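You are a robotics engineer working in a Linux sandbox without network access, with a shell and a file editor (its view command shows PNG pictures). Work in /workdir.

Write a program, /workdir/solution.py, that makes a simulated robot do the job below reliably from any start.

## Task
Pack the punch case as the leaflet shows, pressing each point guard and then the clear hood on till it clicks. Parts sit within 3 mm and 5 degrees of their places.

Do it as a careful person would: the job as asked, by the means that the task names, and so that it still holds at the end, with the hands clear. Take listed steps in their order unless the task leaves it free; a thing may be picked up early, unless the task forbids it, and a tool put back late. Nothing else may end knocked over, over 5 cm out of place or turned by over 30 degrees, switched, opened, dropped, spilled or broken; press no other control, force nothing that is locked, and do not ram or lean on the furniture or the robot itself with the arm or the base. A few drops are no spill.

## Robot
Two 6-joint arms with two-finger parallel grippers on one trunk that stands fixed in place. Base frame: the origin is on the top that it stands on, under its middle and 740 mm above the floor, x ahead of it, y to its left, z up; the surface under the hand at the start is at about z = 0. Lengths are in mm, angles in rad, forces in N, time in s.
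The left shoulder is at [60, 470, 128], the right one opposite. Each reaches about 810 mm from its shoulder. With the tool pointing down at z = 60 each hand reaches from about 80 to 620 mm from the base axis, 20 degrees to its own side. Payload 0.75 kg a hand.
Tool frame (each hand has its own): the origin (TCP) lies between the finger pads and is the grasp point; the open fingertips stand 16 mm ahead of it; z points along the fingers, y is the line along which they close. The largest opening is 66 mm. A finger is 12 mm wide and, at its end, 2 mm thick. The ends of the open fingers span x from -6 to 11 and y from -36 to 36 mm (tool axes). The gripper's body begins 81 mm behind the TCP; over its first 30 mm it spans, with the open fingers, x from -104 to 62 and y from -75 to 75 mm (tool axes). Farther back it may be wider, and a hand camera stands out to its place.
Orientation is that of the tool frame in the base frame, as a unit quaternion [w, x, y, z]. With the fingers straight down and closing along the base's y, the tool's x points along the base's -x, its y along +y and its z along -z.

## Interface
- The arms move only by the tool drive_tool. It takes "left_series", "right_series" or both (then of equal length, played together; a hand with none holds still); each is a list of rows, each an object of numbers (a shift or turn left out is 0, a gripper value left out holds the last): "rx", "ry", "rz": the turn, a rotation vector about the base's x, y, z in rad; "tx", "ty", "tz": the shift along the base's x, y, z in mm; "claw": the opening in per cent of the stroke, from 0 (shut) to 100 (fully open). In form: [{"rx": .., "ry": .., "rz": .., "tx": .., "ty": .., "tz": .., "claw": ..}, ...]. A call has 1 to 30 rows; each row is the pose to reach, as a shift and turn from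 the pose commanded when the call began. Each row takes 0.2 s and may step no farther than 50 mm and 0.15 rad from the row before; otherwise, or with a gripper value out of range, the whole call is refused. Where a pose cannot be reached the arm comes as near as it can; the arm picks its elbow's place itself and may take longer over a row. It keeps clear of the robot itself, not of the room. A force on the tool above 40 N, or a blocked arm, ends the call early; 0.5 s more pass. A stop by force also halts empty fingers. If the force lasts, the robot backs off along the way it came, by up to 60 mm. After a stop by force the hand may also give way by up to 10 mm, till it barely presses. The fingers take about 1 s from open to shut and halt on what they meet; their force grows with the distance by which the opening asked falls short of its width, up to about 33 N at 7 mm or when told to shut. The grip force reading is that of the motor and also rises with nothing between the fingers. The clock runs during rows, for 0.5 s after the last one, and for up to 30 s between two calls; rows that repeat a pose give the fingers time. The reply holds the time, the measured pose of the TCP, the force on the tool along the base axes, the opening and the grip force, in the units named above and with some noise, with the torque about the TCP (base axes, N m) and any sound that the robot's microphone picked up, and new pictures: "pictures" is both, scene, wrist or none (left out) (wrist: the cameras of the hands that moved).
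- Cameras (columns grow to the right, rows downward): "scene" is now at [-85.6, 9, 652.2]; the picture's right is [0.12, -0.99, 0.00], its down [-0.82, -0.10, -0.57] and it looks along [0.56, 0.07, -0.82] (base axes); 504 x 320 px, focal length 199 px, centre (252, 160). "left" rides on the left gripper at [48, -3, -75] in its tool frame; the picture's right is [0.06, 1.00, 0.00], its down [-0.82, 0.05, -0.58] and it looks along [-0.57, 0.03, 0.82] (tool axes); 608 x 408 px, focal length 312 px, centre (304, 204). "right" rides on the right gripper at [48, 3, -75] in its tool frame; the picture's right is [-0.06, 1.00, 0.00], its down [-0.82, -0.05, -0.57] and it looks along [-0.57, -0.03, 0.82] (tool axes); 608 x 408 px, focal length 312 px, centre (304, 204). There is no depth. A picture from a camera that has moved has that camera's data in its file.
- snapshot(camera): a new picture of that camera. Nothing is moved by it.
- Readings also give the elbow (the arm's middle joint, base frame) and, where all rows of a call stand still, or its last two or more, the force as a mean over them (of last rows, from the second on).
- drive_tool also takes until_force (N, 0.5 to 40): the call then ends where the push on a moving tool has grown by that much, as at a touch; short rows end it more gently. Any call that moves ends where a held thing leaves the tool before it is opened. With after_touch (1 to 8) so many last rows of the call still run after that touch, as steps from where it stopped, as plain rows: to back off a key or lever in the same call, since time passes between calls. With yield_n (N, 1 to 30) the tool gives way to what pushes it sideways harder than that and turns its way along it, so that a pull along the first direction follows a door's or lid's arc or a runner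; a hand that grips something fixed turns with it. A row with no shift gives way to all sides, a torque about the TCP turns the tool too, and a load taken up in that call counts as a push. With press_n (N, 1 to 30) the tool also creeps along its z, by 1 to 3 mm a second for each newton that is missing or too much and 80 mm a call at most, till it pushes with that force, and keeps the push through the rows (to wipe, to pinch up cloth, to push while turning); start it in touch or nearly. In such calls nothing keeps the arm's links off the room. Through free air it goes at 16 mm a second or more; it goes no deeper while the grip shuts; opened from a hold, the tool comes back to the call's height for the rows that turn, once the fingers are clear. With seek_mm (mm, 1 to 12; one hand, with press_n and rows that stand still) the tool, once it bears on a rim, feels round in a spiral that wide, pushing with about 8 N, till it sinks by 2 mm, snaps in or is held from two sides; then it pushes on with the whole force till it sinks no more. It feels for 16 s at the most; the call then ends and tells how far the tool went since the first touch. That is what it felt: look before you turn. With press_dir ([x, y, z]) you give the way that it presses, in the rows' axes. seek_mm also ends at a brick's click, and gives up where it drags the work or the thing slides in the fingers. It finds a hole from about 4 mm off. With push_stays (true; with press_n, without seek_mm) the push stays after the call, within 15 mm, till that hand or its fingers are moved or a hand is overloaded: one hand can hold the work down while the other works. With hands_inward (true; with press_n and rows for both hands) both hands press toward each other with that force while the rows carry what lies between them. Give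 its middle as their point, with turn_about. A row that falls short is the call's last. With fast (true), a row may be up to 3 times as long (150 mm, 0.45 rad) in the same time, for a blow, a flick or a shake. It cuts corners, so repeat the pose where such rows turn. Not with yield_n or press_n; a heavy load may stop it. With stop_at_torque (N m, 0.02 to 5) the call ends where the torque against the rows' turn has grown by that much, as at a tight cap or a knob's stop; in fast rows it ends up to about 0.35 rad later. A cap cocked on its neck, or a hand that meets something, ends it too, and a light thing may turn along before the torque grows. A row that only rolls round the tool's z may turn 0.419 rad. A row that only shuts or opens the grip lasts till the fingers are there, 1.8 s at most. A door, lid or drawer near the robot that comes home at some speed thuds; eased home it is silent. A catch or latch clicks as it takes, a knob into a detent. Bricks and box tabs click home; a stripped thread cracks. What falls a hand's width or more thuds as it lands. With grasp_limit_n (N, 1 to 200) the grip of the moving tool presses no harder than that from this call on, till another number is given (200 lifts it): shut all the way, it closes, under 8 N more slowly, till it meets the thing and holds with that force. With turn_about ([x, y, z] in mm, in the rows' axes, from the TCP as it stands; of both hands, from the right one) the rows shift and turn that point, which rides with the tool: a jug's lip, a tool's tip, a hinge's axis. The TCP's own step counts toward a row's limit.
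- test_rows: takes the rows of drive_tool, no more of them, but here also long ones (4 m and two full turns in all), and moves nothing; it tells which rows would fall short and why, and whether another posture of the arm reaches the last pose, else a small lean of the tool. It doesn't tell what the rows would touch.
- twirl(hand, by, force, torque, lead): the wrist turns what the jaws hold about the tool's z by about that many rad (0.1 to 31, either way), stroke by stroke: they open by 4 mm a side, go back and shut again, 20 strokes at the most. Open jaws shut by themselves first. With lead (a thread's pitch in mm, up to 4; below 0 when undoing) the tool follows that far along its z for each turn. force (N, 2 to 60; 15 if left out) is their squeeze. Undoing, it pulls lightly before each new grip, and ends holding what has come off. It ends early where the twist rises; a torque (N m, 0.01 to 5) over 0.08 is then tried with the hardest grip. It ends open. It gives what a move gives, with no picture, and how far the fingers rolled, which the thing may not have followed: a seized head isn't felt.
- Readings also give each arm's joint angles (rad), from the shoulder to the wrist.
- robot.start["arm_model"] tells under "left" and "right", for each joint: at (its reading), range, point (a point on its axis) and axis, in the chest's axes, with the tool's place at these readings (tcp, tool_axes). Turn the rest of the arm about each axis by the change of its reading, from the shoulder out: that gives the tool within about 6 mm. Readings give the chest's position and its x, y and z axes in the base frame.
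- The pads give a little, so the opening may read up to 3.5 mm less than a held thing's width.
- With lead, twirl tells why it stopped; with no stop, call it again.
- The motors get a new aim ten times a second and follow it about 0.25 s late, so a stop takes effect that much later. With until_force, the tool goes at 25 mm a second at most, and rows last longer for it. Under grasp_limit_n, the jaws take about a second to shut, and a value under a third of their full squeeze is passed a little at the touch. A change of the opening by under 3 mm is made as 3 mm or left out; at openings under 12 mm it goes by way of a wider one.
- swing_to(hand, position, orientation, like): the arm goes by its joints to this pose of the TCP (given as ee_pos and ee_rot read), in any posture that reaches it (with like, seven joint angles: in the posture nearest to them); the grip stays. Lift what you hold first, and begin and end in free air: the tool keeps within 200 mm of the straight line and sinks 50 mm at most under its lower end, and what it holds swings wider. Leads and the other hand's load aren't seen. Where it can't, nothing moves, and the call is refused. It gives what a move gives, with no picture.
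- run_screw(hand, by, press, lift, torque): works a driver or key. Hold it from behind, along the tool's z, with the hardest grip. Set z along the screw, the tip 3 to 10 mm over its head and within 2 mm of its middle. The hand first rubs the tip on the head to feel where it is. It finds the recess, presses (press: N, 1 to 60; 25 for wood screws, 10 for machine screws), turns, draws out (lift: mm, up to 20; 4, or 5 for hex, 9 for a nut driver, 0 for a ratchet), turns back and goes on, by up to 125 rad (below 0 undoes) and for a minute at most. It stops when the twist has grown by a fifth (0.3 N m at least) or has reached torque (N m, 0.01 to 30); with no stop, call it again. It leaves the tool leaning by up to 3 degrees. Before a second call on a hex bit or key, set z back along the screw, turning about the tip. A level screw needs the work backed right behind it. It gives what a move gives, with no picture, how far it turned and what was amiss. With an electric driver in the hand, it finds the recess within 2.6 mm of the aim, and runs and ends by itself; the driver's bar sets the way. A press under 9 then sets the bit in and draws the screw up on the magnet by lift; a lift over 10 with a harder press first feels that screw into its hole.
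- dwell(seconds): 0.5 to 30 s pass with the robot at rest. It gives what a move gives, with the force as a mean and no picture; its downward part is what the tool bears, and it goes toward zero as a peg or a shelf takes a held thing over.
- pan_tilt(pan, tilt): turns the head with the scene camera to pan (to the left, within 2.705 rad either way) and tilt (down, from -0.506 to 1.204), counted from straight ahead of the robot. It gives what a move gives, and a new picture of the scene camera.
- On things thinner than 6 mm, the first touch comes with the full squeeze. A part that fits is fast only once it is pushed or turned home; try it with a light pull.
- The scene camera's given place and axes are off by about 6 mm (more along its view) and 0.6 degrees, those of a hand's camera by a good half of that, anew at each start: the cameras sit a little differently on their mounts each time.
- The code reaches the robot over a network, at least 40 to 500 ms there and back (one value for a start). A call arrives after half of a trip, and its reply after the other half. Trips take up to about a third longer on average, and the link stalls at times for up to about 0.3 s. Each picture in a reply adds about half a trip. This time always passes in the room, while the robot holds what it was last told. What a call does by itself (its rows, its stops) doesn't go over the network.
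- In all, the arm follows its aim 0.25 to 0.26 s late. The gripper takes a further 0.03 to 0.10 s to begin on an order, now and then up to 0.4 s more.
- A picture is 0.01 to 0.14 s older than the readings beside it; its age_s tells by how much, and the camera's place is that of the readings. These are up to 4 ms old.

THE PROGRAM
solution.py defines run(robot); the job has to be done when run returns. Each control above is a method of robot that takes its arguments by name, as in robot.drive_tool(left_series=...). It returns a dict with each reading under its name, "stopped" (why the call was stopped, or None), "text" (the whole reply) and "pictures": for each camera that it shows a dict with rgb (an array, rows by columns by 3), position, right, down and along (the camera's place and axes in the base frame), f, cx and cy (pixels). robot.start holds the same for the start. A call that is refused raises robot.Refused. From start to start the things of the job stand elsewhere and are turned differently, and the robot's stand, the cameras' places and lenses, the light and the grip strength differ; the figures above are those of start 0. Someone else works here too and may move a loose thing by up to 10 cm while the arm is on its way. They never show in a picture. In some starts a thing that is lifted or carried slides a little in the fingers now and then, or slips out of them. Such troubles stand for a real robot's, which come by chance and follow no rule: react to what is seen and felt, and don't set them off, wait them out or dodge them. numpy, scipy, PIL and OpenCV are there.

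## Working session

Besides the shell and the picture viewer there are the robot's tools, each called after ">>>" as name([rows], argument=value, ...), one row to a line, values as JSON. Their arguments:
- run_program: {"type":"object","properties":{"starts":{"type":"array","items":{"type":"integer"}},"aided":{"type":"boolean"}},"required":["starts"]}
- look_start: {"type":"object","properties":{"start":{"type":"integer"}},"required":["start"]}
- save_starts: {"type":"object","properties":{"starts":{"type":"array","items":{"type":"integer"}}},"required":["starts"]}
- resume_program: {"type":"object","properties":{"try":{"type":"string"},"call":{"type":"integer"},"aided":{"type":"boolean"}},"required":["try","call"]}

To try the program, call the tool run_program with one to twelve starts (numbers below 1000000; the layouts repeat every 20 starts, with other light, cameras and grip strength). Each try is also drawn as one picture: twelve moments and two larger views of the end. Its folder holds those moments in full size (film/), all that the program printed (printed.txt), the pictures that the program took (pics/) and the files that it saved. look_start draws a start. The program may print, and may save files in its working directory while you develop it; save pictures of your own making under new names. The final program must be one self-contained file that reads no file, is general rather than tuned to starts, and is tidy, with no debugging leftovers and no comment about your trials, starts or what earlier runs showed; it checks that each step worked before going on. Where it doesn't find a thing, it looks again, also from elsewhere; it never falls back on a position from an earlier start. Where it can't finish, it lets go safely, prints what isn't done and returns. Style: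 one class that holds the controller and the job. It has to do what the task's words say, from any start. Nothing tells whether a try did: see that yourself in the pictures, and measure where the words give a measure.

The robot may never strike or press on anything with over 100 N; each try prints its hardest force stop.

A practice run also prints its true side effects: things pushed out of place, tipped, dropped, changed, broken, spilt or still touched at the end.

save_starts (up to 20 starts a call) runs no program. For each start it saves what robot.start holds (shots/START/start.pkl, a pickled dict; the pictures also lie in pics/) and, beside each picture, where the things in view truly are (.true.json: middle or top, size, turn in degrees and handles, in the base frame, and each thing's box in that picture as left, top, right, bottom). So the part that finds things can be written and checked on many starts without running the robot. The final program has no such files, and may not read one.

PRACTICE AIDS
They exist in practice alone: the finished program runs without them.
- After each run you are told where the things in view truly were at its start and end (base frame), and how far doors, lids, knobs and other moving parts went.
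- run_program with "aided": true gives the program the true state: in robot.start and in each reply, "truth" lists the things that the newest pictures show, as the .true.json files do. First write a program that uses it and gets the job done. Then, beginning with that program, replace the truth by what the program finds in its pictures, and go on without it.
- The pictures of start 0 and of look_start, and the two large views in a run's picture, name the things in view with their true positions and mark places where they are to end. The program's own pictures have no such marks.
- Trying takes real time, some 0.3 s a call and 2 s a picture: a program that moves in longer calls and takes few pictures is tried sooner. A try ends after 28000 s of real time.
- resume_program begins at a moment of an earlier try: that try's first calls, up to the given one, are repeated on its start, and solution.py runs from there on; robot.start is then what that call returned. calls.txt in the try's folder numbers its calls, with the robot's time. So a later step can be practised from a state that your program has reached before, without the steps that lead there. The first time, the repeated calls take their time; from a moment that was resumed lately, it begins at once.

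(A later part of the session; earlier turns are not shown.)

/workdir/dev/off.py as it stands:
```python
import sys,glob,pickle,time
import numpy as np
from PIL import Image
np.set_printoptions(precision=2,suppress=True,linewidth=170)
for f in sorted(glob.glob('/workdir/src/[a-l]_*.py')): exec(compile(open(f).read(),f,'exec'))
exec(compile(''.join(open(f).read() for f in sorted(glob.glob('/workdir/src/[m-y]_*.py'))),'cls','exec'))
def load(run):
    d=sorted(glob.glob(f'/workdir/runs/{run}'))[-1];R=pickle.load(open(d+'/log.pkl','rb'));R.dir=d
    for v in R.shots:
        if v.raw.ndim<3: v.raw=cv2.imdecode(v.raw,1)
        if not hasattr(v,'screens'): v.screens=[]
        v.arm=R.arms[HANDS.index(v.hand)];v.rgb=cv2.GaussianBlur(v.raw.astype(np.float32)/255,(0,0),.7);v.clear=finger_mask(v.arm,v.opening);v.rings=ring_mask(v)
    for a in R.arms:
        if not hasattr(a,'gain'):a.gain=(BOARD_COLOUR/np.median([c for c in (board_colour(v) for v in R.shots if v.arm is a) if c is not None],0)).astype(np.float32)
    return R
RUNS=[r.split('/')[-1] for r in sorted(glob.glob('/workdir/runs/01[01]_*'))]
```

```bash
cd /workdir; cat src/o_stock.py src/p_hands.py
```

```text
    # ------------------------------------------------------------ knowing what lies where

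    def take_stock(self):
        """Looks over the whole table and finds the leaflet, the hood and every part anew."""
        self.views = []
        for arm in self.arms:
            self.park(self.other(arm))
            self.survey(arm, 8)
        self.park(self.arms[1])
        shift = (self.arms[0].fit[9:12] + self.arms[1].fit[9:12]) * [0.5, 0.5, 0]
        for place in (self.world.origin, *(arm.fit[9:12] for arm in self.arms)):
            place -= shift
        self.leaflet, last_seen, self.hood, self.loose = find_leaflet(self.views), self.hood, None, []
        self.packed.pop(LAST, None)
        hood = find_hood(self.views, self.leaflet, self.scenery())
        if self.hood_put_on and not (hood and norm(hood.centre[:2]) > 30):
            self.packed[LAST] = new_thing(HOOD, SLOTS[LAST].centre, np.eye(3))
            return
        self.hood, self.hood_put_on = hood or last_seen, False
        if not self.hood:
            raise Lost("the hood is not to be seen")
        for index, slot in enumerate(SLOTS[:LAST]):
            views = views_of(slot.centre + (slot.kind in PUNCHES) * 12 * UP, self.views, self.scenery(), 6)
            if index not in self.packed or not self.still_there(self.packed[index], views, *self.packed.values()):
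                if slot.on is None or slot.on in self.packed:
                    self.find_in(index, views)
                if index not in self.packed:
                    self.done.discard(index)
        wanted = [slot.kind for index, slot in enumerate(SLOTS) if index not in self.packed]
        self.loose = [part for part in find_parts(self.views, self.scenery()) if part.support > 0.65 or part.kind in wanted]
        for part in self.loose:
            part.views = views_of(part.centre, self.views, self.scenery(part), 3)

    def find_in(self, index, views):
        """Books the slot's thing as packed, be it not yet pressed home, if the pictures show it there."""
        slot = SLOTS[index]
        self.packed.pop(index, None)
        blockers = self.scenery(*self.packed.values(), self.hood) if index == LAST else self.scenery()
        found = [fit_pose(new_thing(slot.kind, slot.centre + height * UP, slot.axes), views,
                          spread_of(1.5, [1, 1, 3]), (3, 2, 1.5, 1), blockers) for height in (0, 4, 8)]
        thing = max(found, key=lambda thing: thing.support)
        self.found_in = thing
        if thing.support > 0.4 and norm((thing.centre - slot.centre)[:2]) < 3 and angle(thing.axes[:, 2], UP) < 5 * DEG:
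            self.packed[index] = thing
        return index in self.packed

    def still_there(self, thing, views, *without):
        """False if the pictures show the thing's place without it."""
        check = fit_pose(Bag(**vars(thing)), views, spread_of(2, 1), (2.5, 1.5), self.scenery(thing, *without))
        self.still_seen = (check.support, check.sought)
        return check.sought < 14 or check.support > 0.25

    def inspect(self, part):
        """Looks closely at a loose part: what it is, how it lies, and which end is its top."""
        options = rests(PUNCHES, 0, 90) if part.kind in PUNCHES else rests([part.kind], 0, 55, 90)
        views, earlier, shown = [], part.views[:3], np.zeros(2)

        def merit(ways):
            ends = (np.clip(ways @ part.axes[:, 2:] * [-1, 1], 0, 0.8) ** 2 / (1 + 2 * shown)).max(1) + 0.02
            return (ends if part.kind in GUARDS else norm(ways[:, :2])) * (0.2 + freshness(ways, part.centre, views))

        for _ in range(4):
            view = self.look_at(self.arms, part, (120, 200), merit)
            if not view:
                break
            views.append(view)
            spot = part.centre + part.kind.pieces[0][2] * part.axes[:, 2]
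            seen = identify(spot, options, views + earlier, self.scenery(part))
            if not seen or not self.still_there(seen, [view], part):
                raise Lost(f"the {part.kind.name} is not where it was")
            part.kind, part.centre, part.axes, part.support = seen.kind, seen.centre, seen.axes, seen.support
            part.views, sure = views + earlier[:1], True
            if part.kind in GUARDS:
                bore, shown = hollowness(part, views, self.scenery(part))
                self.facing_seen = (bore, shown)
                bore = np.where(shown > 0.4, bore, 0.06)
                sure = bore.max() > 0.2 or shown.min() > 1 or (shown.max() > 1 and len(views) > 1 and not lies(part))
                if bore[1] > bore[0]:
                    part.axes, shown = part.axes @ rot_y(np.pi), shown[::-1]
            if sure and len(part.views) > 1:
                return
        if not views:
            raise Stuck(f"cannot get a look at the {part.kind.name}")

    def inspect_hood(self):
        """Looks at the loose hood from three sides."""
        hood, views = self.hood, []
        for _ in range(3):
            self.look_round(hood, views)
        seen = hood_near(hood.centre, lengthwise(hood), lies(hood), views, self.scenery(hood))
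        if not seen:
            self.hood = None
            raise Lost("the hood is not where it was")
        hood.centre, hood.support, hood.views = seen.centre, seen.support, views
        hood.axes = seen.axes @ rot_y(np.pi * (seen.axes[:, 2] @ hood.axes[:, 2] < 0))
        return hood

    # ------------------------------------------------------------ planning moves

    def chance(self, shape):
        """After setbacks choices are partly left to chance, so that another way gets tried."""
        return self.random.normal(0, min(self.setbacks, 3), shape)

    def choices(self, thing, pose, *without):
        """For both arms and every hold, how well the hand can have the thing at this pose."""
        solids = self.scenery(thing, *without) + out_of_bounds(self.world)
        return [stances(arm, pose, holds, solids, self.slack, self.chance) for arm in self.arms for holds in holds_of(thing.kind)]

    def ease(self, thing, pose, *without):
        """The worth of the best hold on a thing at this pose."""
        return max(some.worth.max() for some in self.choices(thing, pose, *without))

    def free_spots(self, thing, count, along=np.zeros(3)):
        """Level places on the board or the table with much room for the thing, which reaches so far along."""
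        reach = (HOOD.size[0] if thing.kind is HOOD else thing.kind.half) + 14
        spots = np.stack(grid(np.arange(-210, 121, 10.0), np.arange(-350, 351, 10.0), [0.0]), -1)
        line = np.linspace(-1, 1, 7 if along.any() else 1)[:, None] * along
        heights = ground(spots[:, None] + (line[:, None] + reach * heading(np.arange(8) * np.pi / 4)).reshape(-1, 3))
        spots[:, 2] = heights.max(1)
        room = np.min([gap_to(solid, spots[:, None] + line + height * UP).min(1) for height in (8, 70)
                       for solid in off_floor(self.scenery(thing)) + out_of_bounds(self.world)], 0)
        worth = np.minimum(room, reach + 55) - 0.04 * norm(spots[:, :2]) + 0.5 * spots[:, 2]
        ahead = spots @ self.world.axes[0] + self.world.origin[0] > 80
        able, chosen = (np.ptp(heights, axis=1) == 0) & (room > reach + 8) & ahead, []
        while able.any() and len(chosen) < count:
            chosen.append(spots[able][worth[able].argmax()])
            able &= norm(spots - chosen[-1]) > 110
        return chosen

    def resting_places(self, thing):
        """Free places where the thing may be stood or laid down."""
        kind, turns = thing.kind, rot_z(np.arange(8) * np.pi / 4)
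        if kind is HOOD:
            return [Bag(centre=spot + kind.half * UP, axes=axes) for axes in turns[:4]
                    for spot in self.free_spots(thing, 3, 85 * axes[:, 1])]
        ways = [(np.eye(3), kind.half)] + [(axes @ rot_y(np.pi / 2), kind.radius) for axes in turns if kind is not CANISTER]
        return [Bag(centre=spot + height * UP, axes=axes) for spot in self.free_spots(thing, 5) for axes, height in ways]

    def plan(self, thing, slot, *without):
        """The next move for a thing: to its slot, or else to a place from which it is better taken."""
        here, there = self.choices(thing, thing, *without), self.choices(thing, lowest_pose(slot), *without)
        best = best_move(here, there)
        if best:
            best.to = slot
        if best and best.worth > 14:
            return best
        for place in self.resting_places(thing) if best_move(here, here) else ():
            between = self.choices(thing, place, *without)
            first, second = best_move(here, between), best_move(between, there)
            if first:
                both = (first.worth, second.worth if second else -60)
                first.to, first.worth = place, 0.7 * min(both) + 0.3 * max(both) - 12 + 4 * place.axes[2, 2]
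                best = first if not best or first.worth > best.worth else best
        return best or (self.plan_shift(thing, *without) if thing.kind in GUARDS and lies(thing) else None)

    def plan_shift(self, guard, *without):
        """A grip at any angle on a lying guard, and a short low way to where a proper hold reaches it; or None."""
        span = np.hypot(guard.kind.radius, guard.kind.half)
        ball = new_thing(Bag(radius=span, half=STROKE, grip_at=0.0), guard.centre, np.eye(3))
        here = self.choices(ball, ball, guard, *without)
        move, ways = best_move(here, here), []
        if not move:
            return None
        tcp, axes = tool_for(ball.centre, move.axes, move.hold.centre, move.hold.axes)
        balls = np.vstack([finger_balls(2 * span + GAPE), GRIPPER, [*move.hold.centre, span]])
        solids, around = off_floor(self.scenery(guard, *without)) + out_of_bounds(self.world), heading(np.arange(12) * np.pi / 6)
        for shift in np.vstack([distance * around for distance in (35, 70, 110, 160)]):
            floor = ground(guard.centre + shift + (span + 14) * around)
            shift[2] = floor[0] + guard.kind.radius - guard.centre[2]
            corners = np.array([18 * UP, shift * [1, 1, 0] + 18 * UP, shift])
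            path = np.vstack([np.linspace(a, b, 12) for a, b in zip([0 * UP, *corners], [*corners, shift + 50 * way_out(axes)])])
            room = self.room(move.arm, joints_for(move.arm, tcp + path, axes), balls, solids)
            if np.ptp(floor) == 0 and floor[0] <= BOARD_TOP and room.min() > min(room[0], 5) - 1:
                poses = [Bag(centre=guard.centre + shift, axes=rot_z(a * DEG) @ guard.axes) for a in (-40, 0, 40)]
                ways.append((min(self.ease(guard, pose, *without) for pose in poses) - 0.03 * norm(shift), corners))
        worth, move.corners = max(ways, key=lambda way: way[0], default=(-np.inf, None))
        move.to, move.axes, move.hold.axes = None, guard.axes, axes.T @ guard.axes
        return move if worth > -np.inf else None

    def target(self, arm, places):
        """The best pose at one of these places for the thing as it now sits in the fingers; or None."""
        holds = Bag(centre=arm.hold.centre[None], axes=arm.hold.axes[None], width=arm.hold.width,
                    rolls=holds_of(arm.held.kind)[0].rolls)
        solids = self.scenery() + out_of_bounds(self.world)
        ways = [(stances(arm, lowest_pose(place), holds, solids, 2, self.chance), place) for place in places]
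        ways = [(way.worth[0] - 0.01 * norm(place.centre - arm.held.centre), way, place) for way, place in ways]
        worth, way, place = max(ways, key=lambda row: row[0], default=(-np.inf, None, None))
        return Bag(centre=place.centre.copy(), axes=way.axes[0]) if worth > -np.inf else None

    # ------------------------------------------------------------ taking and putting

    def hover(self, arm, tcp, axes, **options):
        """Travels to a pose of the tool; the other arm leaves first if it is close to there."""
        goal, other = joints_for(arm, tcp, axes), self.other(arm)
        if joint_room(goal) < -0.08:
            raise Stuck("out of reach")
        if self.room(arm, goal, solids=arm_solids(true_arm(other, other.q), STROKE))[0] < 35:
            self.park(other)
        self.travel(arm, goal, **options)

    def close_on(self, thing, move):
        """Looks at the thing once more from above, lowers the open fingers round it, and shuts them."""
        arm, hold, roll = move.arm, move.hold, thing.axes.T @ move.axes
        pads = hold.centre + thing.kind.grip_at * hold.axes[:, 2]
        tcp, axes = tool_for(thing.centre, thing.axes @ roll, hold.centre, hold.axes)
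        rise = max(top_of(thing) + 26 - tcp[2], 28)
        self.hover(arm, tcp + rise * way_out(axes), axes, opening=hold.width + 24, pictures="wrist")
        view = self.view_from(arm)
        if not self.still_there(thing, [view]):
            raise Lost(f"the {thing.kind.name} is not where it was")
        fit_pose(thing, thing.views + [view], rest_spread(thing), (1.5, 1), self.scenery(thing))
        tcp, axes = tool_for(thing.centre, thing.axes @ roll, hold.centre, hold.axes)
        self.slide(arm, tcp + 0.7 * rise * way_out(axes), axes, opening=hold.width + GAPE + 4 * (thing.kind is HOOD))
        self.settle(arm, tcp + 0.7 * rise * way_out(axes), axes, pads, 1.5, 3, 2 * DEG)
        self.slide(arm, tcp + 3 * way_out(axes), axes)
        self.settle(arm, tcp, axes, pads, 0.8, 0.7, 1.2 * DEG if thing.kind is HOOD else 2 * DEG)
        self.grip(arm, 0)
        self.grip(arm, 0)

    def shift(self, guard, move):
        """Moves a lying guard a short way, low over the ground, however it turns between the fingers."""
        arm = move.arm
        self.close_on(guard, move)
        if arm.opening < guard.kind.radius:
            raise Lost(f"the fingers did not close on the {guard.kind.name}")
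        now, arm.held, arm.hold = true_arm(arm, arm.q), guard, move.hold
        for corner in move.corners + 2 * UP:
            self.slide(arm, now.tcp + corner, now.axes)
        self.lower(arm, true_arm(arm, arm.q).tcp[2] - now.tcp[2] - move.corners[-1, 2])
        self.let_go(arm)

    def take(self, thing, move):
        """Grips the thing and lifts it."""
        arm, hold = move.arm, move.hold
        self.close_on(thing, move)
        if not -3.6 < arm.opening - hold.width < 1:
            raise Lost(f"the fingers did not close on the {thing.kind.name}")
        now, was = true_arm(arm, arm.q), thing.centre
        squared = np.array([0, 1, 0] if abs(hold.axes[1, 2]) > 0.5 else [1, 0, 1])
        arm.held, arm.hold = thing, Bag(centre=(was - now.tcp) @ now.axes * [1, 0, 1], width=hold.width,
                                        axes=align(hold.axes[:, 2], thing.axes[:, 2] @ now.axes * squared) @ hold.axes)
        self.slide(arm, now.tcp + 40 * UP, now.axes, pictures="wrist")
        self.glance(arm)
        risen = (self.in_hand(arm).centre - was)[2]
        if risen < 6:
            self.let_go(arm)
            raise Lost(f"the {thing.kind.name} slid through the fingers")
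        if risen < 30:
            self.slide(arm, now.tcp + (78 - risen) * UP, now.axes)

    def see_hold(self, arm, views):
        """The held thing's pose, from the hand's own picture and any others taken in its present pose."""
        thing, tool = self.in_hand(arm), true_arm(arm, arm.q)
        if arm.opening < 3:
            raise Lost(f"the {thing.kind.name} has slipped out")
        seen = held_hood(thing, tool, views[0]) if thing.kind is HOOD else held_part(thing, tool, views, self.scenery())
        return seen, norm(seen.centre - thing.centre) > 3 or angle(seen.axes[:, 2], thing.axes[:, 2]) > 6 * DEG

    def glance(self, arm):
        """Checks the hold in the hand's last picture, and measures it if it seems to have slid. True if it has."""
        return self.see_hold(arm, [self.view_from(arm)])[1] and self.watch(arm)

    def watch(self, arm):
        """Measures the hold; a part's also with the other hand, from across the fingers. True if it has slid."""
        thing, across = self.in_hand(arm), true_arm(arm, arm.q).axes[:, 1]
        points = skin(thing)
        points = np.repeat(points, np.where(points[:, 2] < thing.centre[2] - 2, 4, 1), 0)
        side = thing.kind is not HOOD and self.look_at([self.other(arm)], thing, (150, 300),
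                                                       lambda ways: 0.05 + (ways @ across) ** 2, 26, points)
        seen, slid = self.see_hold(arm, [self.picture(arm)] + ([side] if side else []))
        now = true_arm(arm, arm.q)
        arm.hold.centre, arm.hold.axes = (seen.centre - now.tcp) @ now.axes, now.axes.T @ seen.axes
        return slid

    def dip(self, arm, q, depth):
        """The step of the shoulder, which moves most smoothly, that lowers the tool by the depth."""
        return np.eye(6)[1] * depth / -jacobian(arm.hand, q)[2, 1]

    def lower(self, arm, depth):
        self.follow(arm, np.linspace(arm.q, arm.q + self.dip(arm, arm.q, depth), int(abs(depth) / 2.5) + 2)[1:], free=False)

    def descend(self, arm, depth):
        """Lowers the tool in short steps till something bears it, by this depth at most."""
        heights = [self.fingertip(arm)[2]]
        while heights[0] - heights[-1] < depth - 2 and (len(heights) < 3 or heights[-3] - heights[-1] > 3.5):
            self.lower(arm, 5)
            heights.append(self.fingertip(arm)[2])

    def over(self, arm, target, height):
        """The tool's pose that holds the thing at this height over its target."""
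        return tool_for(target.centre + height * UP, target.axes, arm.hold.centre, arm.hold.axes)

    def height(self, arm, target):
        return self.in_hand(arm).centre[2] - target.centre[2]

    def sink(self, arm, target, heights):
        """Lowers the held thing through these heights over its target, till something bears it."""
        for height in heights:
            self.slide(arm, *self.over(arm, target, height), step=3, free=False)
            if self.height(arm, target) > height + 2.5:
                break

    def bring(self, arm, choices, height):
        """Takes the held thing to this height over a place from the first list that suits its hold.

        The hold is measured on the way, and the way is planned anew if the thing has slid.
        """
        for _ in range(4):
            target = next(filter(None, (self.target(arm, places) for places in choices)), None)
            if not target:
                raise Stuck(f"the {arm.held.kind.name} sits badly in the fingers")
            self.hover(arm, *self.over(arm, target, height + 25), pictures="wrist")
            if not self.glance(arm):
                self.slide(arm, *self.over(arm, target, height))
                if not self.watch(arm):
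                    return target
        raise Stuck(f"the {arm.held.kind.name} keeps sliding in the fingers")

    def set_down(self, arm, place=None):
        """Puts the held thing down on this level place, or on or just over another if that suits the hold no longer."""
        others = [[Bag(centre=some.centre + gap * UP, axes=some.axes) for some in self.resting_places(arm.held)]
                  for gap in (0, 5, 12)]
        target = self.bring(arm, [[place]] * bool(place) + others, 14)
        self.slide(arm, *self.over(arm, target, 7))
        self.settle(arm, *self.over(arm, target, 5), arm.hold.centre, 2, 1, (0.7 if arm.held.kind is HOOD else 1.2) * DEG)
        self.lower(arm, self.height(arm, target) + 1.5)
        self.let_go(arm)

    def insert(self, arm, slot):
        """Brings the held thing into its slot from above, as far as it goes freely. If it bears on a rim, it pecks about."""
        thing, target = arm.held, self.bring(arm, [[slot]], slot.free + 7)
        if slot.free > slot.entry:
            self.settle(arm, *self.over(arm, target, slot.free + 7), arm.hold.centre, 1.2, 3, 0.7 * DEG)
            self.slide(arm, *self.over(arm, target, slot.entry + 7))
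            self.watch(arm)
        across = unit(cross(true_arm(arm, arm.q).axes[:, 1], UP))
        for attempt, (aside, along) in enumerate(PECKS):
            if attempt % 4 == 1 and self.watch(arm):
                target = self.bring(arm, [[slot]], slot.entry + 7) if slot.free == slot.entry else target
            target.centre = slot.centre + aside * across + along * cross(UP, across)
            q = joints_for(arm, *self.over(arm, target, slot.entry))
            above = true_arm(arm, q - self.dip(arm, q, 3))
            foot = arm.hold.centre - thing.kind.half * arm.hold.axes[:, 2]
            self.settle(arm, above.tcp, above.axes, foot, 0.35, 1.2, 0.35 * DEG if thing.kind is HOOD else 1 * DEG)
            self.lower(arm, self.height(arm, target) - slot.entry + 8)
            if self.height(arm, target) < slot.entry - 4:
                self.sink(arm, target, slot.steps)
                return self.let_go(arm)
            self.lower(arm, -8)
        raise Stuck(f"the {thing.kind.name} does not go in")

    def let_go(self, arm):
        """Opens the fingers a little and draws them up."""
        thing, now = self.in_hand(arm), true_arm(arm, arm.q)
        self.follow(arm, arm.q, free=False)
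        self.grip(arm, arm.hold.width + GAPE)
        arm.held, thing.views = None, []
        self.slide(arm, now.tcp + max(top_of(thing) + 30 - now.tcp[2], 30) * way_out(now.axes), now.axes)

    def touch(self, point, depth):
        """Lowers shut fingertips onto a point and aims them this far below it. Returns the arm."""
        arm = min(self.arms, key=lambda arm: norm(true_arm(arm, arm.q).shoulder - point))
        away = point - true_arm(arm, arm.q).shoulder
        for lean in np.arange(0, 25, 4) * DEG:
            axes = tool_axes(np.arctan2(away[1], away[0]), lean)
            tcp = point - axes @ FINGERTIP
            if joints_for(arm, tcp, axes)[2] > 1.15:
                break
        self.hover(arm, tcp + 28 * UP, axes, opening=2)
        self.slide(arm, tcp + 7 * UP, axes)
        self.settle(arm, tcp + 5 * UP, axes, FINGERTIP, 0.8, 1.5, 2 * DEG)
        self.lower(arm, self.fingertip(arm)[2] - point[2] + depth)
        return arm

    def fingertip(self, arm, point=FINGERTIP):
        now = true_arm(arm, arm.q)
        return now.tcp + now.axes @ point

    def rise(self, arm, height):
        now = true_arm(arm, arm.q)
        self.slide(arm, now.tcp + height * way_out(now.axes), now.axes)

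    def press(self, thing, slot):
        """Presses on the top of the thing in a slot, harder and harder, till it clicks or must be home."""
        top = thing.centre + thing.kind.half * thing.axes[:, 2] + max((slot.centre - thing.centre)[2] + 1, 0) * UP
        arm, clicks = self.touch(top, 1), self.clicks
        touching, give = arm.aim, self.push(arm, arm.q, FINGERTIP, -UP)
        for force in range(6, 37 if slot.snaps else 12, 5):
            aim = touching + force * give
            going = self.drive([(arm, np.vstack([np.linspace(arm.aim, aim, 5)[1:], [aim] * 3]))])
            if self.clicks > clicks or not going:
                break
        self.drive([(arm, np.linspace(arm.aim, touching - self.dip(arm, arm.q, 3), 7)[1:])])
        self.rise(arm, 35)
```

```bash
cd /workdir; cat src/r_hood.py src/t_job.py src/z_run.py; cat dev/harness.py; cat tr.sh; cat dev/t74.py
```

```text
    # ------------------------------------------------------------ standing the hood up

    def upright_hood(self):
        """Finds the hood, and turns it over till it stands on its open side."""
        for _ in range(7):
            hood = self.inspect_hood()
            if not hood.facing:
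                hood.axes = hood.axes @ rot_y(0 if self.closed_on_top(hood) else np.pi)
                hood.facing = True
            if hood.axes[2, 2] > 0.9:
                return hood
            self.swing_hood(hood, self.plan_swing(hood))
        raise Stuck("the hood cannot be stood up")

    def closed_on_top(self, hood):
        """Whether the hood's z points to its closed side: felt if it stands, else judged from its sides."""
        if lies(hood):
            views = hood.views
            for _ in range(3):
                views += filter(None, [self.look_at(self.arms, hood, (220, 320), lambda ways: np.abs(ways @ hood.axes[:, 2])
                                                    * ways[:, 2] * (0.1 + freshness(ways, hood.centre, views)))])
            self.side_seen = closed_side(hood, views, off_floor(self.scenery(hood)))
            return self.side_seen > 0
        top = hood.centre + HOOD.half * UP
        arm = self.touch(top, 8)
        closed = self.fingertip(arm)[2] > top[2] - 4
        self.rise(arm, 40)
        return closed == (hood.axes[2, 2] > 0)

    def best_pinch(self, swing, solids):
        """The way to hold the hands that leaves the most room for this swing of the hood, with its worth."""
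        rows, ends, best = np.vstack(swing.legs)[::4], np.array([swing.legs[0][0], swing.legs[-1][-1]]), (-np.inf, None)
        for pinch in PINCHES:
            cost = 5 * (pinch.lean + abs(pinch.skew) + abs(pinch.tip)) - 30 * pinch.roll - self.chance(())
            q = [np.vstack([joints_for(arm, *pinch_pose(arm.hand, pinch, some, out)[:2]) for some, out in
                            ((rows, 0), (ends, 15), (ends + 50 * RISE, 15))]) for arm in self.arms]
            least, needed = min(14, 100 * joint_room(np.array(q)).min() + 5), max(3, best[0] + cost)
            for arm, path in zip(self.arms, q):
                if least > needed:
                    least = min(least, self.room(arm, path, self.balls(arm, STROKE), solids).min())
            if least > needed and swings_free(pinch, swing):
                best = (least - cost, pinch)
        return best

    def swings(self, hood, top, spots):
        """The ways to bring this face of the hood to the top and the hood to one of the spots, with their worth."""
        solids, plans = self.scenery(hood) + out_of_bounds(self.world), []
        fitted = self.choices(hood, lowest_pose(SLOTS[LAST]))
        for spot in spots:
            swing = swing_of(hood, top, spot)
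            rows, balls = np.vstack(swing.legs), held_balls(HOOD, -swing.pivot, np.eye(3))
            middles = rows[:, None, :3] + balls[:, :3] @ back(swing.axes(rows))
            room = np.min([gap_to(solid, middles) - balls[:, 3] for solid in off_floor(solids)], (0, 2))
            if room.min() < -4 or room[rows[:, 4] == 1].min() < 4 or np.ptp(ground(middles[-1])) > 0:
                continue
            worth, swing.pinch = self.best_pinch(swing, solids)
            if swing.pinch:
                standing = Bag(centre=rows[-1, :3] * [1, 1, 0] + (ground(rows[-1, :3]) + HOOD.half) * UP, axes=rot_z(rows[-1, 3]))
                onward = best_move(self.choices(hood, standing), fitted)
                worth += 0.4 * (min(onward.worth, 25) if onward else -20) - 0.01 * norm(rows[-1, :2] - rows[0, :2])
                plans.append((worth + 0.6 * min(room[-1], 30), swing))
        return plans

    def plan_swing(self, hood):
        """The best quarter turn of the hood towards upright; where there is no room for one, a move to a better spot."""
        tops, anywhere = [UP] if lies(hood) else np.array([[1.0, 0, 0], [-1.0, 0, 0]]), (None, *STANDING_SPOTS)
        elsewhere = STANDING_SPOTS[norm((STANDING_SPOTS - hood.centre)[:, :2]) > 30]
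        plans = ([plan for top in tops for plan in self.swings(hood, top, anywhere)]
                 or self.swings(hood, np.round(hood.axes[2]), elsewhere)
                 or (lies(hood) and self.swings(hood, -UP, anywhere)))
        if not plans:
            raise Stuck("no room to take the hood by its ends")
        return max(plans, key=lambda plan: plan[0])[1]

    def both(self, pinch, rows, forces, out=0.0):
        """Takes both hands along rows of the pivot's way, squeezing with these forces. Returns where the pads are."""
        aims, corners, forces = [], [], np.interp(np.arange(len(rows) + 4), [0, len(rows)], forces)
        for arm in self.arms:
            tcp, axes, corner = pinch_pose(arm.hand, pinch, rows, out)
            path, inward = joints_for(arm, tcp, axes), SIDE[arm.hand] * rot_z(rows[:, 3])[..., 1]
            pushes = np.array([self.push(arm, q, corner, way) for q, way in zip(path, inward)])
            aims.append((arm, self.leads(arm, path)[0] + forces[:, None] * pushes[[0, *range(len(rows)), -1, -1, -1]]))
            corners.append(corner)
        if not self.drive(aims):
            raise Stuck(self.trouble)
        return np.array([self.fingertip(arm, corner) for arm, corner in zip(self.arms, corners)])

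    def swing_hood(self, hood, swing):
        """Lifts the hood between the hands, so that it swings round, and lowers it till it stands."""
        pinch, row, views = swing.pinch, swing.legs[0][0], []
        for arm in self.arms:
            self.hover(arm, *pinch_pose(arm.hand, pinch, row + 50 * RISE, 15)[:2], opening=STROKE, pictures="wrist")
            views.append(self.view_from(arm))
        if not self.still_there(hood, views):
            raise Lost("the hood is not where it was")
        for arm in self.arms:
            self.slide(arm, *pinch_pose(arm.hand, pinch, row + 2 * RISE, 12)[:2])
            self.settle(arm, *pinch_pose(arm.hand, pinch, row, 7), 1.2, 1.2, 2 * DEG)
        self.both(pinch, np.array([row] * 6), (0, 0), np.linspace(6, 0, 6)[:, None])
        pads = self.both(pinch, np.array([row] * 6), (0, SQUEEZE))

        def holds():
            return abs(norm(pads[0] - pads[1]) - 2 * HOOD.size[1]) < 6

        for leg in swing.legs:
            if holds():
                pads, row = self.both(pinch, leg, (SQUEEZE, SQUEEZE)), leg[-1]
        while holds() and (pads[:, 2] - row[2]).min() < 5 and row[2] > ground(row[:3]) + 20:
            pads, row = self.both(pinch, np.linspace(row, row - 4 * RISE, 3), (SQUEEZE, SQUEEZE)), row - 4 * RISE
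        held, row = holds(), np.r_[row[:2], pads[:, 2].mean(), row[3:]]
        self.both(pinch, np.array([row] * 4), (SQUEEZE, 0))
        self.both(pinch, np.array([row] * 6), (0, 0), np.linspace(1, 15, 6)[:, None])
        if held:
            end = swing.legs[-1][-1]
            self.hood = new_thing(HOOD, end[:3] - swing.axes(end) @ swing.pivot, swing.axes(end))
            self.hood.facing = lies(self.hood)
        for arm in self.arms:
            arm.aim_known = False
            self.slide(arm, *pinch_pose(arm.hand, pinch, row + 50 * RISE, 15)[:2])
        if not held:
            raise Lost("the hood is not between the hands")

    def level_hood(self, slot):
        """Feels whether one end of the hood rides on the foot, and if so wiggles it that way till it drops."""
        top = slot.centre + [0, 40, HOOD.half]
        arm = self.touch(top + 14 * UP, -3)
        self.descend(arm, 23)
        proud, now, steps = self.fingertip(arm)[2] - top[2], true_arm(arm, arm.q), np.arange(1, 25)
        if proud > 4.5:
            shifts = np.c_[3 * np.sin(steps * np.pi / 4), 0.6 * steps * np.sign(proud - slot.entry / 2), 0 * steps]
            aims = self.leads(arm, joints_for(arm, now.tcp + shifts, now.axes))[0]
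            self.drive([(arm, aims + self.push(arm, arm.q, FINGERTIP, -10 * UP))])
        self.rise(arm, 35)

    # ------------------------------------------------------------ the job

    def next_part(self, kind):
        """The loose part of this kind that is best taken, looked at closely."""
        looked = []
        while True:
            parts = [part for part in self.loose if part.kind is kind]
            doubtful = [part for part in self.loose if kind in PUNCHES and part.kind in PUNCHES
                        and not any(part is other for other in looked)]
            if not parts and not doubtful:
                raise Lost(f"no {kind.name} is to be seen")
            part = (max(parts, key=lambda part: max(self.ease(part, part), -20) + 20 * part.support) if parts
                    else min(doubtful, key=lambda part: part.support))
            self.inspect(part)
            looked.append(part)
            if part.kind is kind:
                return part

    def make_room(self, thing, slot):
        """Moves the neighbour aside that keeps the hands from a thing; if none is to blame, allows a closer shave."""
        near = sorted((other for other in [self.hood, *self.loose] if other is not thing),
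                      key=lambda other: gap_to(solids_of(other)[0], thing.centre))[:3]
        if not self.plan(thing, slot, *near):
            self.slack = min(self.slack + 1.25, 2.5)
            return
        other = next((other for other in near if self.plan(thing, slot, other)), near[0])
        if other is self.hood:
            self.upright_hood()
        else:
            self.inspect(other)
        here, moves = self.choices(other, other), []
        for place in self.resting_places(other):
            move = best_move(here, self.choices(other, place))
            if move and norm(place.centre - thing.centre) > 130:
                moves.append((move.worth + 0.2 * min(self.elbow_room(other, place), 120), move, place))
        if not moves:
            raise Stuck(f"no way to move the {other.kind.name} aside")
        _, move, place = max(moves, key=lambda row: row[0])
        self.take(other, move)
        self.set_down(move.arm, place)

    def elbow_room(self, thing, place):
        """How far the thing would be, at this place, from the case and the other loose parts."""
        solid = solids_of(new_thing(thing.kind, place.centre, place.axes))[0]
        return gap_to(solid, np.vstack([HOLES, *(part.centre for part in self.loose if part is not thing)])).min()

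    def check(self, index):
        """Looks at a slot from two sides and returns the thing in it."""
        slot, views = SLOTS[index], []
        for _ in range(4):
            self.look_round(self.packed.get(index) or new_thing(slot.kind, slot.centre, slot.axes), views)
            if len(views) > 1 and self.find_in(index, views):
                return self.packed[index]
        raise Lost(f"the {slot.kind.name} is not in its place")

    def fetch(self, index):
        """Gets a slot's thing into it, by way of other places where it can't go there at once."""
        slot, self.slack = SLOTS[index], 0
        for _ in range(7):
            thing = self.upright_hood() if index == LAST else self.next_part(slot.kind)
            move = self.plan(thing, slot)
            if not move:
                self.make_room(thing, slot)
            elif not move.to:
                self.shift(thing, move)
            elif move.to is not slot:
                self.take(thing, move)
                self.set_down(move.arm, move.to)
            else:
                self.take(thing, move)
                self.clicks = 0
                self.insert(move.arm, slot)
                self.packed[index], self.loose = thing, [other for other in self.loose if other is not thing]
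                if index == LAST:
                    self.hood, self.hood_put_on = None, True
                return
        raise Stuck(f"no way to get the {slot.kind.name} to its place")

    def fill(self, index):
        """Puts a slot's thing in, presses it home, and sees that it sits right."""
        slot = SLOTS[index]
        if index not in self.packed:
            self.fetch(index)
        for attempt in range(3):
            if index == LAST and not self.clicks:
                self.level_hood(slot)
            proud = (self.check(index).centre - slot.centre)[2]
            if proud < 2 and (self.clicks or not slot.snaps or (attempt == 2 and proud < 0.3)):
                self.clicks = 0
                return self.done.add(index)
            if attempt < 2:
                self.press(self.packed[index], slot)
        raise Stuck(f"the {slot.kind.name} does not go home")

    def come_clear(self, arm):
        """Backs a hand out of whatever it was doing, and puts down what it still holds."""
        if arm.held and arm.opening < 3:
            arm.held = None
        if not arm.held:
            self.grip(arm, arm.opening + GAPE)
        if self.room(arm, arm.q)[0] < 20:
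            self.rise(arm, 45 + (SLOTS[LAST].free if arm.held and arm.held.kind is HOOD else 0))
        if arm.held:
            self.set_down(arm)

    def let_down(self, arm):
        """Lowers what the hand holds where it is, till something bears it, and lets go."""
        if arm.held:
            self.descend(arm, 350)
            self.let_go(arm)

    def recover(self):
        """Frees both hands after a setback."""
        for arm in sorted(self.arms, key=lambda arm: bool(arm.held)):
            for step in (self.come_clear, self.come_clear, self.let_down):
                if self.attempt(step, arm):
                    break

    def attempt(self, step, *things):
        """Runs a step. False, with a word on why, if it could not be done."""
        try:
            step(*things)
        except self.troubles as trouble:
            print(f"setback: {trouble}")
            return False
        return True

    def advance(self):
        """Fills the next slot. At first and after a setback it looks over the table before."""
        if not self.world.origin.any():
            self.find_world()
        if self.setbacks or not self.views:
            self.take_stock()
        self.fill(min(set(range(len(SLOTS))) - self.done))

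    def pack(self):
        """Fills the slots in the leaflet's order, and sends the arms home."""
        while len(self.done) < len(SLOTS) and self.setbacks <= PATIENCE:
            self.setbacks = 0 if self.attempt(self.advance) else self.setbacks + 1
            if self.setbacks:
                self.recover()
        for arm in self.arms:
            self.attempt(self.park, arm)
        missing = [slot.kind.name for index, slot in enumerate(SLOTS) if index not in self.done]
        print("not done: " + ", ".join(missing) if missing else "the case is packed")


def run(robot):
    Packer(robot).pack()

# ---- development harness
import sys, pickle, time, traceback, builtins
np.set_printoptions(precision=2, suppress=True, linewidth=170)
class Tap:
    def __init__(s, robot):
        start = robot.start if len(robot.start.get('pictures') or ()) == 3 else robot.drive_tool(left_series=[{'tx': 0}], right_series=[{'tx': 0}], pictures='both')
        s._r = robot; s.start = start; s.Refused = robot.Refused; s.log = [('start', {}, robot.start)]; s.n = 0
    def __getattr__(s, name):
        def call(**k):
            t = time.time(); r = getattr(s._r, name)(**k); s.n += 1
            e = {a: b for a, b in r.items() if a != 'pictures'}; e['_dt'] = time.time() - t
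            if name == 'pan_tilt': e['pictures'] = r['pictures']
            s.log.append((name, {}, e))
            if r.get('stopped'): say('STOPPED', r['stopped'])
            for l in r.get('text', '').split('\n'):
                if l and not l.startswith(('left', 'right', 'clock', 'chest', 'head', 'stop', 'picture', 'truth', 'hardest')): say('TEXT', l[:160])
            return r
        return call
LOG = open('trace.txt', 'w'); TAP = [None]
def say(*a):
    builtins.print(TAP[0].n if TAP[0] else 0, *a, file=LOG, flush=True)
def slim(v):
    d = dict(vars(v)); d.pop('rgb', None); d.pop('clear', None); d.pop('rings', None); d['hand'] = d.pop('arm').hand; return Bag(**d)
class Dev(Packer):
    def __init__(s, robot):
        TAP[0] = Tap(robot); s.shots = []; s.marks = []
        super().__init__(TAP[0])
    def view_from(s, arm):
        v = super().view_from(arm); v.raw = s.reply['pictures'][arm.hand]['rgb']; v.n = s.robot.n
        v.fit = arm.fit.copy(); v.truth = s.reply.get('truth'); d = slim(v); d.raw = cv2.imencode('.png', d.raw)[1]; del v.raw; s.shots.append(d)
        at, ax = true_camera(arm, arm.q)
        say('view', len(s.shots) - 1, arm.hand, v.located, v.agreement, 'off %.2f deg' % np.degrees(norm(turn_of(v.axes @ ax.T))), v.at - at)
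        return v
    def dump(s):
        arms = [Bag(**{k: x for k, x in vars(a).items() if k not in ('sights',)}) for a in s.arms]
        pickle.dump(Bag(log=s.robot.log, shots=s.shots, arms=arms, world=s.world, marks=s.marks), open('log.pkl', 'wb'))
def run(robot):
    p = Dev(robot); t = time.time(); c = time.process_time()
    try: experiment(p)
    except Exception: say(traceback.format_exc()); builtins.print(traceback.format_exc()[-150:])
    finally: p.dump(); say('real %.0f cpu %.0f' % (time.time() - t, time.process_time() - c))
def wrap(name, after=None):
    base = getattr(Packer, name)
    def f(s, *a, **k):
        r = base(s, *a, **k)
        if after: after(s, r, *a, **k)
        return r
    setattr(Dev, name, f)
def tilt(ax): return np.degrees(angle(ax[:, 2], UP))
def _hold(s, r, arm, views):
    t, t0 = r[0], s.in_hand(arm); T = true_arm(arm, arm.q).axes
    say('hold n%d' % len(views), r[1], 'd %s turn %s sup %.2f/%d' % (((t.centre - t0.centre) @ T).round(1), np.degrees(turn_of(align(t0.axes[:, 2], t.axes[:, 2])) @ T).round(1), t.support, getattr(t, 'sought', 0)), 'open', arm.opening)
    s.marks.append(('hold', [k for k, v in enumerate(s.shots) if any(v.n == w.n for w in views)], t.kind.name, t.centre.copy(), t.axes.copy(), t0.centre.copy(), t0.axes.copy()))
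wrap('see_hold', _hold)
def _settle(s, r, arm, tcp, axes, point=np.zeros(3), *a, **k):
    now = true_arm(arm, arm.q); say('settle %.2f' % r, tcp + axes @ point - now.tcp - now.axes @ point)
wrap('settle', _settle)
def _lower(s, r, arm, depth, **k):
    if not arm.held: return
    t = s.in_hand(arm); say('lower %.1f foot' % depth, t.centre - t.kind.half * t.axes[:, 2], 'tilt %.1f' % tilt(t.axes), 'F', s.reply[arm.hand + '_ft_force'])
wrap('lower', _lower)
wrap('inspect', lambda s, r, part: say('inspected', part.kind.name, part.centre, part.axes[:, 2], '%.2f' % part.support, *(s.facing_seen if part.kind in GUARDS else ())))
wrap('grip', lambda s, r, arm, o, **k: o is not None and say('grip', o, '->', arm.opening, s.reply[arm.hand + '_grasp_force']))
def say_move(s, m, part, goal, *w):
    say('MOVE', part.kind.name, m and '%s w%.0f lean %.0f wd %.0f %s' % (m.arm.hand, m.worth, np.degrees(np.arctan2(m.hold.axes[0, 2], -m.hold.axes[2, 2])), m.hold.width, 'direct' if m.to is goal else ('shift', m.corners[-1]) if not m.to else ('via', m.to.centre, m.to.axes[:, 2])))
wrap('plan', say_move)
def _sink(s, r, arm, place, heights):
    t = s.in_hand(arm); say('sunk', t.centre - place.centre, 'tilt %.1f' % tilt(t.axes), s.reply[arm.hand + '_ft_force'])
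wrap('sink', _sink)
def _in(s, r, index, views):
    t = s.found_in; say('IN', index, index in s.packed, t.centre - SLOTS[index].centre, 'tilt %.1f sup %.2f/%d' % (tilt(t.axes), t.support, t.sought))
wrap('find_in', _in)
def _stock(s, r):
    for t in [s.leaflet, s.hood] + s.loose: say('stock', t and (t.kind.name + ' %s %s %.2f' % (t.centre.round(), t.axes[:, 2].round(1), t.support)))
wrap('take_stock', _stock)
def _drive(s, r, aims, *a, **k):
    s.robot.log[-1][2]['_aims'] = [a.aim.copy() for a in s.arms]
    if sys._getframe(2).f_code.co_name == 'press':
        arm = aims[0][0]; now = true_arm(arm, arm.q); say('  tip', now.tcp + now.axes @ FINGERTIP, s.reply[arm.hand + '_ft_force'], 'lag', (1000 * (arm.aim - arm.q - droop(arm.hand, arm.q) - arm.sag)).round())
wrap('drive', _drive)

def _still(s, r, thing, views, *w):
    if not r or thing.kind is HOOD: say('still', thing.kind.name, r, len(views), '%.2f/%d' % s.still_seen)
wrap('still_there', _still)
wrap('inspect_hood', lambda s, r: say('hood', r.centre, r.axes[:, 2], 'yaw %.1f sup %.2f' % (np.degrees(lengthwise(r)), r.support)))
wrap('closed_on_top', lambda s, r, h: say('closed', r, lies(h) and s.side_seen))
wrap('plan_swing', lambda s, r, h: say('SWING', r.pivot, r.legs[-1][-1], {k: round(x / DEG) for k, x in vars(r.pinch).items()}))
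wrap('both', lambda s, r, plan, rows, f, *a: say('both', f, rows[-1], *r, 'gap %.1f' % norm(r[0] - r[1]), s.reply['left_ft_force'], s.reply['right_ft_force']))
wrap('touch', lambda s, r, point, d: say('touch', point, d, s.fingertip(r)))
def _fill(s, index):
    say('=== slot', index); Packer.fill(s, index)
Dev.fill = _fill
def print(*a):
    if sys.exc_info()[1]: say('SETBACK', *a, [f.name for f in traceback.extract_tb(sys.exc_info()[2]) if f.name not in ('f', '_fill')][1:])
    else: say('PRINT', *a)
    builtins.print(*a)
wrap('descend', lambda s, r, arm, d: say('descended', s.fingertip(arm), s.reply[arm.hand + '_ft_force']))
wrap('level_hood', lambda s, r, slot: say('levelled'))
_detour = detour
def detour(*a):
    t = time.process_time(); r = _detour(*a); say('DETOUR', r and len(r), '%.1f s' % (time.process_time() - t)); return r
#!/bin/bash
# tr.sh RUN FROM TO : trace lines between two call numbers, squeezed
awk -v a=$2 -v b=$3 '$1 ~ /^[0-9]+$/ && $1>=a && $1<=b' /workdir/runs/$1/trace.txt | grep -v -E "${4:- view }" | sed -e 's/  */ /g; s/\[ /[/g; s/ \]/]/g' | cut -c1-170
from off import *
R=load(sys.argv[1]);hand=sys.argv[2];a=R.arms[HANDS.index(hand)];a.world=R.world
for n in range(int(sys.argv[3]),int(sys.argv[4])):
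    e=R.log[n][2];q=read_joints(hand,e);t=true_arm(a,q)
    aim=e.get('_aims');aim=aim[HANDS.index(hand)] if aim else q
    print(n,R.log[n][0][:5],t.tcp+t.axes@FINGERTIP,t.axes[:,2],'y',t.axes[:,1],'F',e[hand+'_ft_force'],'lag',((aim-q-droop(hand,q))*1000).round(),e[hand+'_opening'])
print(q)
```

```bash
cd /workdir; ./tr.sh 033_start56 60 82; echo; ./tr.sh 033_start56 308 326; echo; ./tr.sh 033_start57 126 142; cd dev; python3 t74.py 033_start56 left 68 75; python3 t74.py 033_start56 right 68 75
```

```text
64 settle 1.29 [0.37 0.26 0.26]
65 lower 10.7 foot [0.35 85.9 40.06] tilt 0.9 F [-5.4, 8.7, -1.6]
66 lower -8.0 foot [0.96 84.93 42.86] tilt 0.5 F [5.5, -10.4, -1.9]
70 settle 0.98 [-0.08 -0.33 0.42]
71 lower 10.6 foot [-0.71 88.08 40.22] tilt 1.0 F [-3.0, 5.2, -3.2]
72 lower -8.0 foot [-0.09 86.95 48.81] tilt 0.1 F [6.1, -8.8, -0.6]
73 SETBACK setback: the hand is held off its place ['advance', 'fill', 'fetch', 'insert', 'settle']
74 grip 77.0 -> 66.0 0.1
77 hold n1 False d [0. 0. 0.] turn [0. 0. 0.] sup 0.80/110 open 12.7
81 hold n2 False d [0. -0.2 -0.1] turn [0. 0.2 -0.] sup 0.60/70 open 12.7

308 grip 0 -> 19.1 30.0
309 hold n1 False d [0. 0. 0.] turn [0. 0. 0.] sup 0.88/135 open 19.1
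312 hold n1 False d [0. 0. 0.] turn [0. 0. 0.] sup 0.88/135 open 19.1
315 hold n2 False d [0.1 -0.1 -0.2] turn [-0.1 0.4 0.1] sup 0.60/48 open 19.1
317 settle 0.92 [-0.32 -0.03 -0.16]
318 lower 11.2 foot [0.29 -28.8 38.84] tilt 0.5 F [-7.7, 15.2, -3.6]
319 lower -8.0 foot [0.48 -29.64 40.56] tilt 0.4 F [3.1, -6.3, -3.2]
320 hold n1 False d [0. 0. 0.] turn [0. 0. 0.] sup 0.88/135 open 19.1
321 SETBACK setback: the hand is held off its place ['advance', 'fill', 'fetch', 'insert', 'settle']
322 grip 77.0 -> 66.0 0.1
326 hold n1 False d [0. 0. 0.] turn [0. 0. 0.] sup 0.88/135 open 19.1

126 hold n1 False d [0. 0. 0.] turn [0. 0. 0.] sup 0.59/108 open 15.8
129 hold n1 False d [0. 0. 0.] turn [0. 0. 0.] sup 0.59/108 open 15.8
132 hold n2 False d [0.4 0. -0.8] turn [0. 0.2 -0.] sup 0.86/36 open 15.8
134 settle 1.08 [0.24 0.29 -0.58]
135 lower 11.6 foot [0.51 -0.42 39.58] tilt 1.1 F [-3.3, 5.6, 1.9]
136 lower -8.0 foot [1.03 -0.68 40.24] tilt 1.0 F [8.9, -17.0, 0.0]
137 hold n1 False d [0. 0. 0.] turn [0. 0. 0.] sup 0.59/108 open 15.8
138 SETBACK setback: the hand is held off its place ['advance', 'fill', 'fetch', 'insert', 'settle']
139 grip 76.9 -> 65.9 0.0
142 hold n1 False d [0. 0. 0.] turn [0. 0. 0.] sup 0.59/108 open 15.8
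68 drive [-0.75 87.87 66.5 ] [-0.01  0.   -1.  ] y [ 0.94  0.34 -0.  ] F [9.2, -16.8, 1.1] lag [ 0. -7.  1. -1.  2. -0.] 12.7
69 drive [-0.77 88.35 66.77] [-0.01  0.01 -1.  ] y [ 0.94  0.34 -0.  ] F [5.8, -9.8, -0.7] lag [-0. -8.  1.  2. -1. -0.] 12.7
70 drive [-0.31 88.29 67.41] [-0.    0.01 -1.  ] y [ 0.94  0.34 -0.  ] F [3.6, -7.6, -2.1] lag [ 0. -8.  1.  1. -1.  0.] 12.7
71 drive [-0.77 88.06 63.06] [-0.01  0.01 -1.  ] y [ 0.94  0.34 -0.  ] F [-3.0, 5.2, -3.2] lag [-0.  5.  1. -1.  2. -0.] 12.7
72 drive [-0.34 87.27 71.65] [-0. -0. -1.] y [ 0.94  0.34 -0.  ] F [6.1, -8.8, -0.6] lag [ 0. -7.  1.  1. -2. -0.] 12.7
73 drive [ 1.15 85.93 73.29] [ 0.01 -0.01 -1.  ] y [0.94 0.35 0.  ] F [-3.1, 5.6, -3.4] lag [-0.  4.  0.  0. -1. -5.] 12.7
74 drive [ 1.29 85.8  73.49] [ 0.01 -0.01 -1.  ] y [0.94 0.35 0.  ] F [-2.7, 4.7, -2.8] lag [-0.  3.  1.  0. -1. -4.] 12.7
[ 1.09  0.51  1.31 -0.05  1.32 -0.08]
68 drive [-120.41   29.74   75.96] [ 0.5   0.21 -0.84] y [-0.39  0.92 -0.  ] F [0.3, 1.0, -1.7] lag [ 1. -1.  2. -1. -1. -1.] 66.0
69 drive [-120.41   29.75   76.05] [ 0.5   0.21 -0.84] y [-0.39  0.92 -0.  ] F [0.3, 1.7, -0.6] lag [ 1. -1.  2. -1. -1. -1.] 66.0
70 drive [-120.41   29.67   76.05] [ 0.5   0.21 -0.84] y [-0.39  0.92 -0.  ] F [-0.3, 1.9, -2.0] lag [ 1. -1.  2. -1. -1. -1.] 66.0
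71 drive [-120.4    29.68   76.23] [ 0.5   0.21 -0.84] y [-0.39  0.92 -0.  ] F [-0.1, 1.0, -1.7] lag [ 1. -1.  2. -1. -2. -1.] 66.0
72 drive [-120.41   29.73   76.34] [ 0.5   0.21 -0.84] y [-0.39  0.92 -0.  ] F [-0.3, 1.8, -0.8] lag [ 1. -0.  2. -2. -1. -1.] 66.0
73 drive [-120.41   29.83   76.62] [ 0.5   0.21 -0.84] y [-0.39  0.92 -0.  ] F [0.2, 1.1, -1.1] lag [ 1.  0.  2. -1. -1. -1.] 66.0
74 drive [-120.41   29.83   76.62] [ 0.5   0.21 -0.84] y [-0.39  0.92 -0.  ] F [0.5, 1.3, -2.0] lag [ 1.  0.  2. -1. -1. -1.] 66.0
[ 1.58  0.32  1.72 -0.68  0.96  1.55]
```

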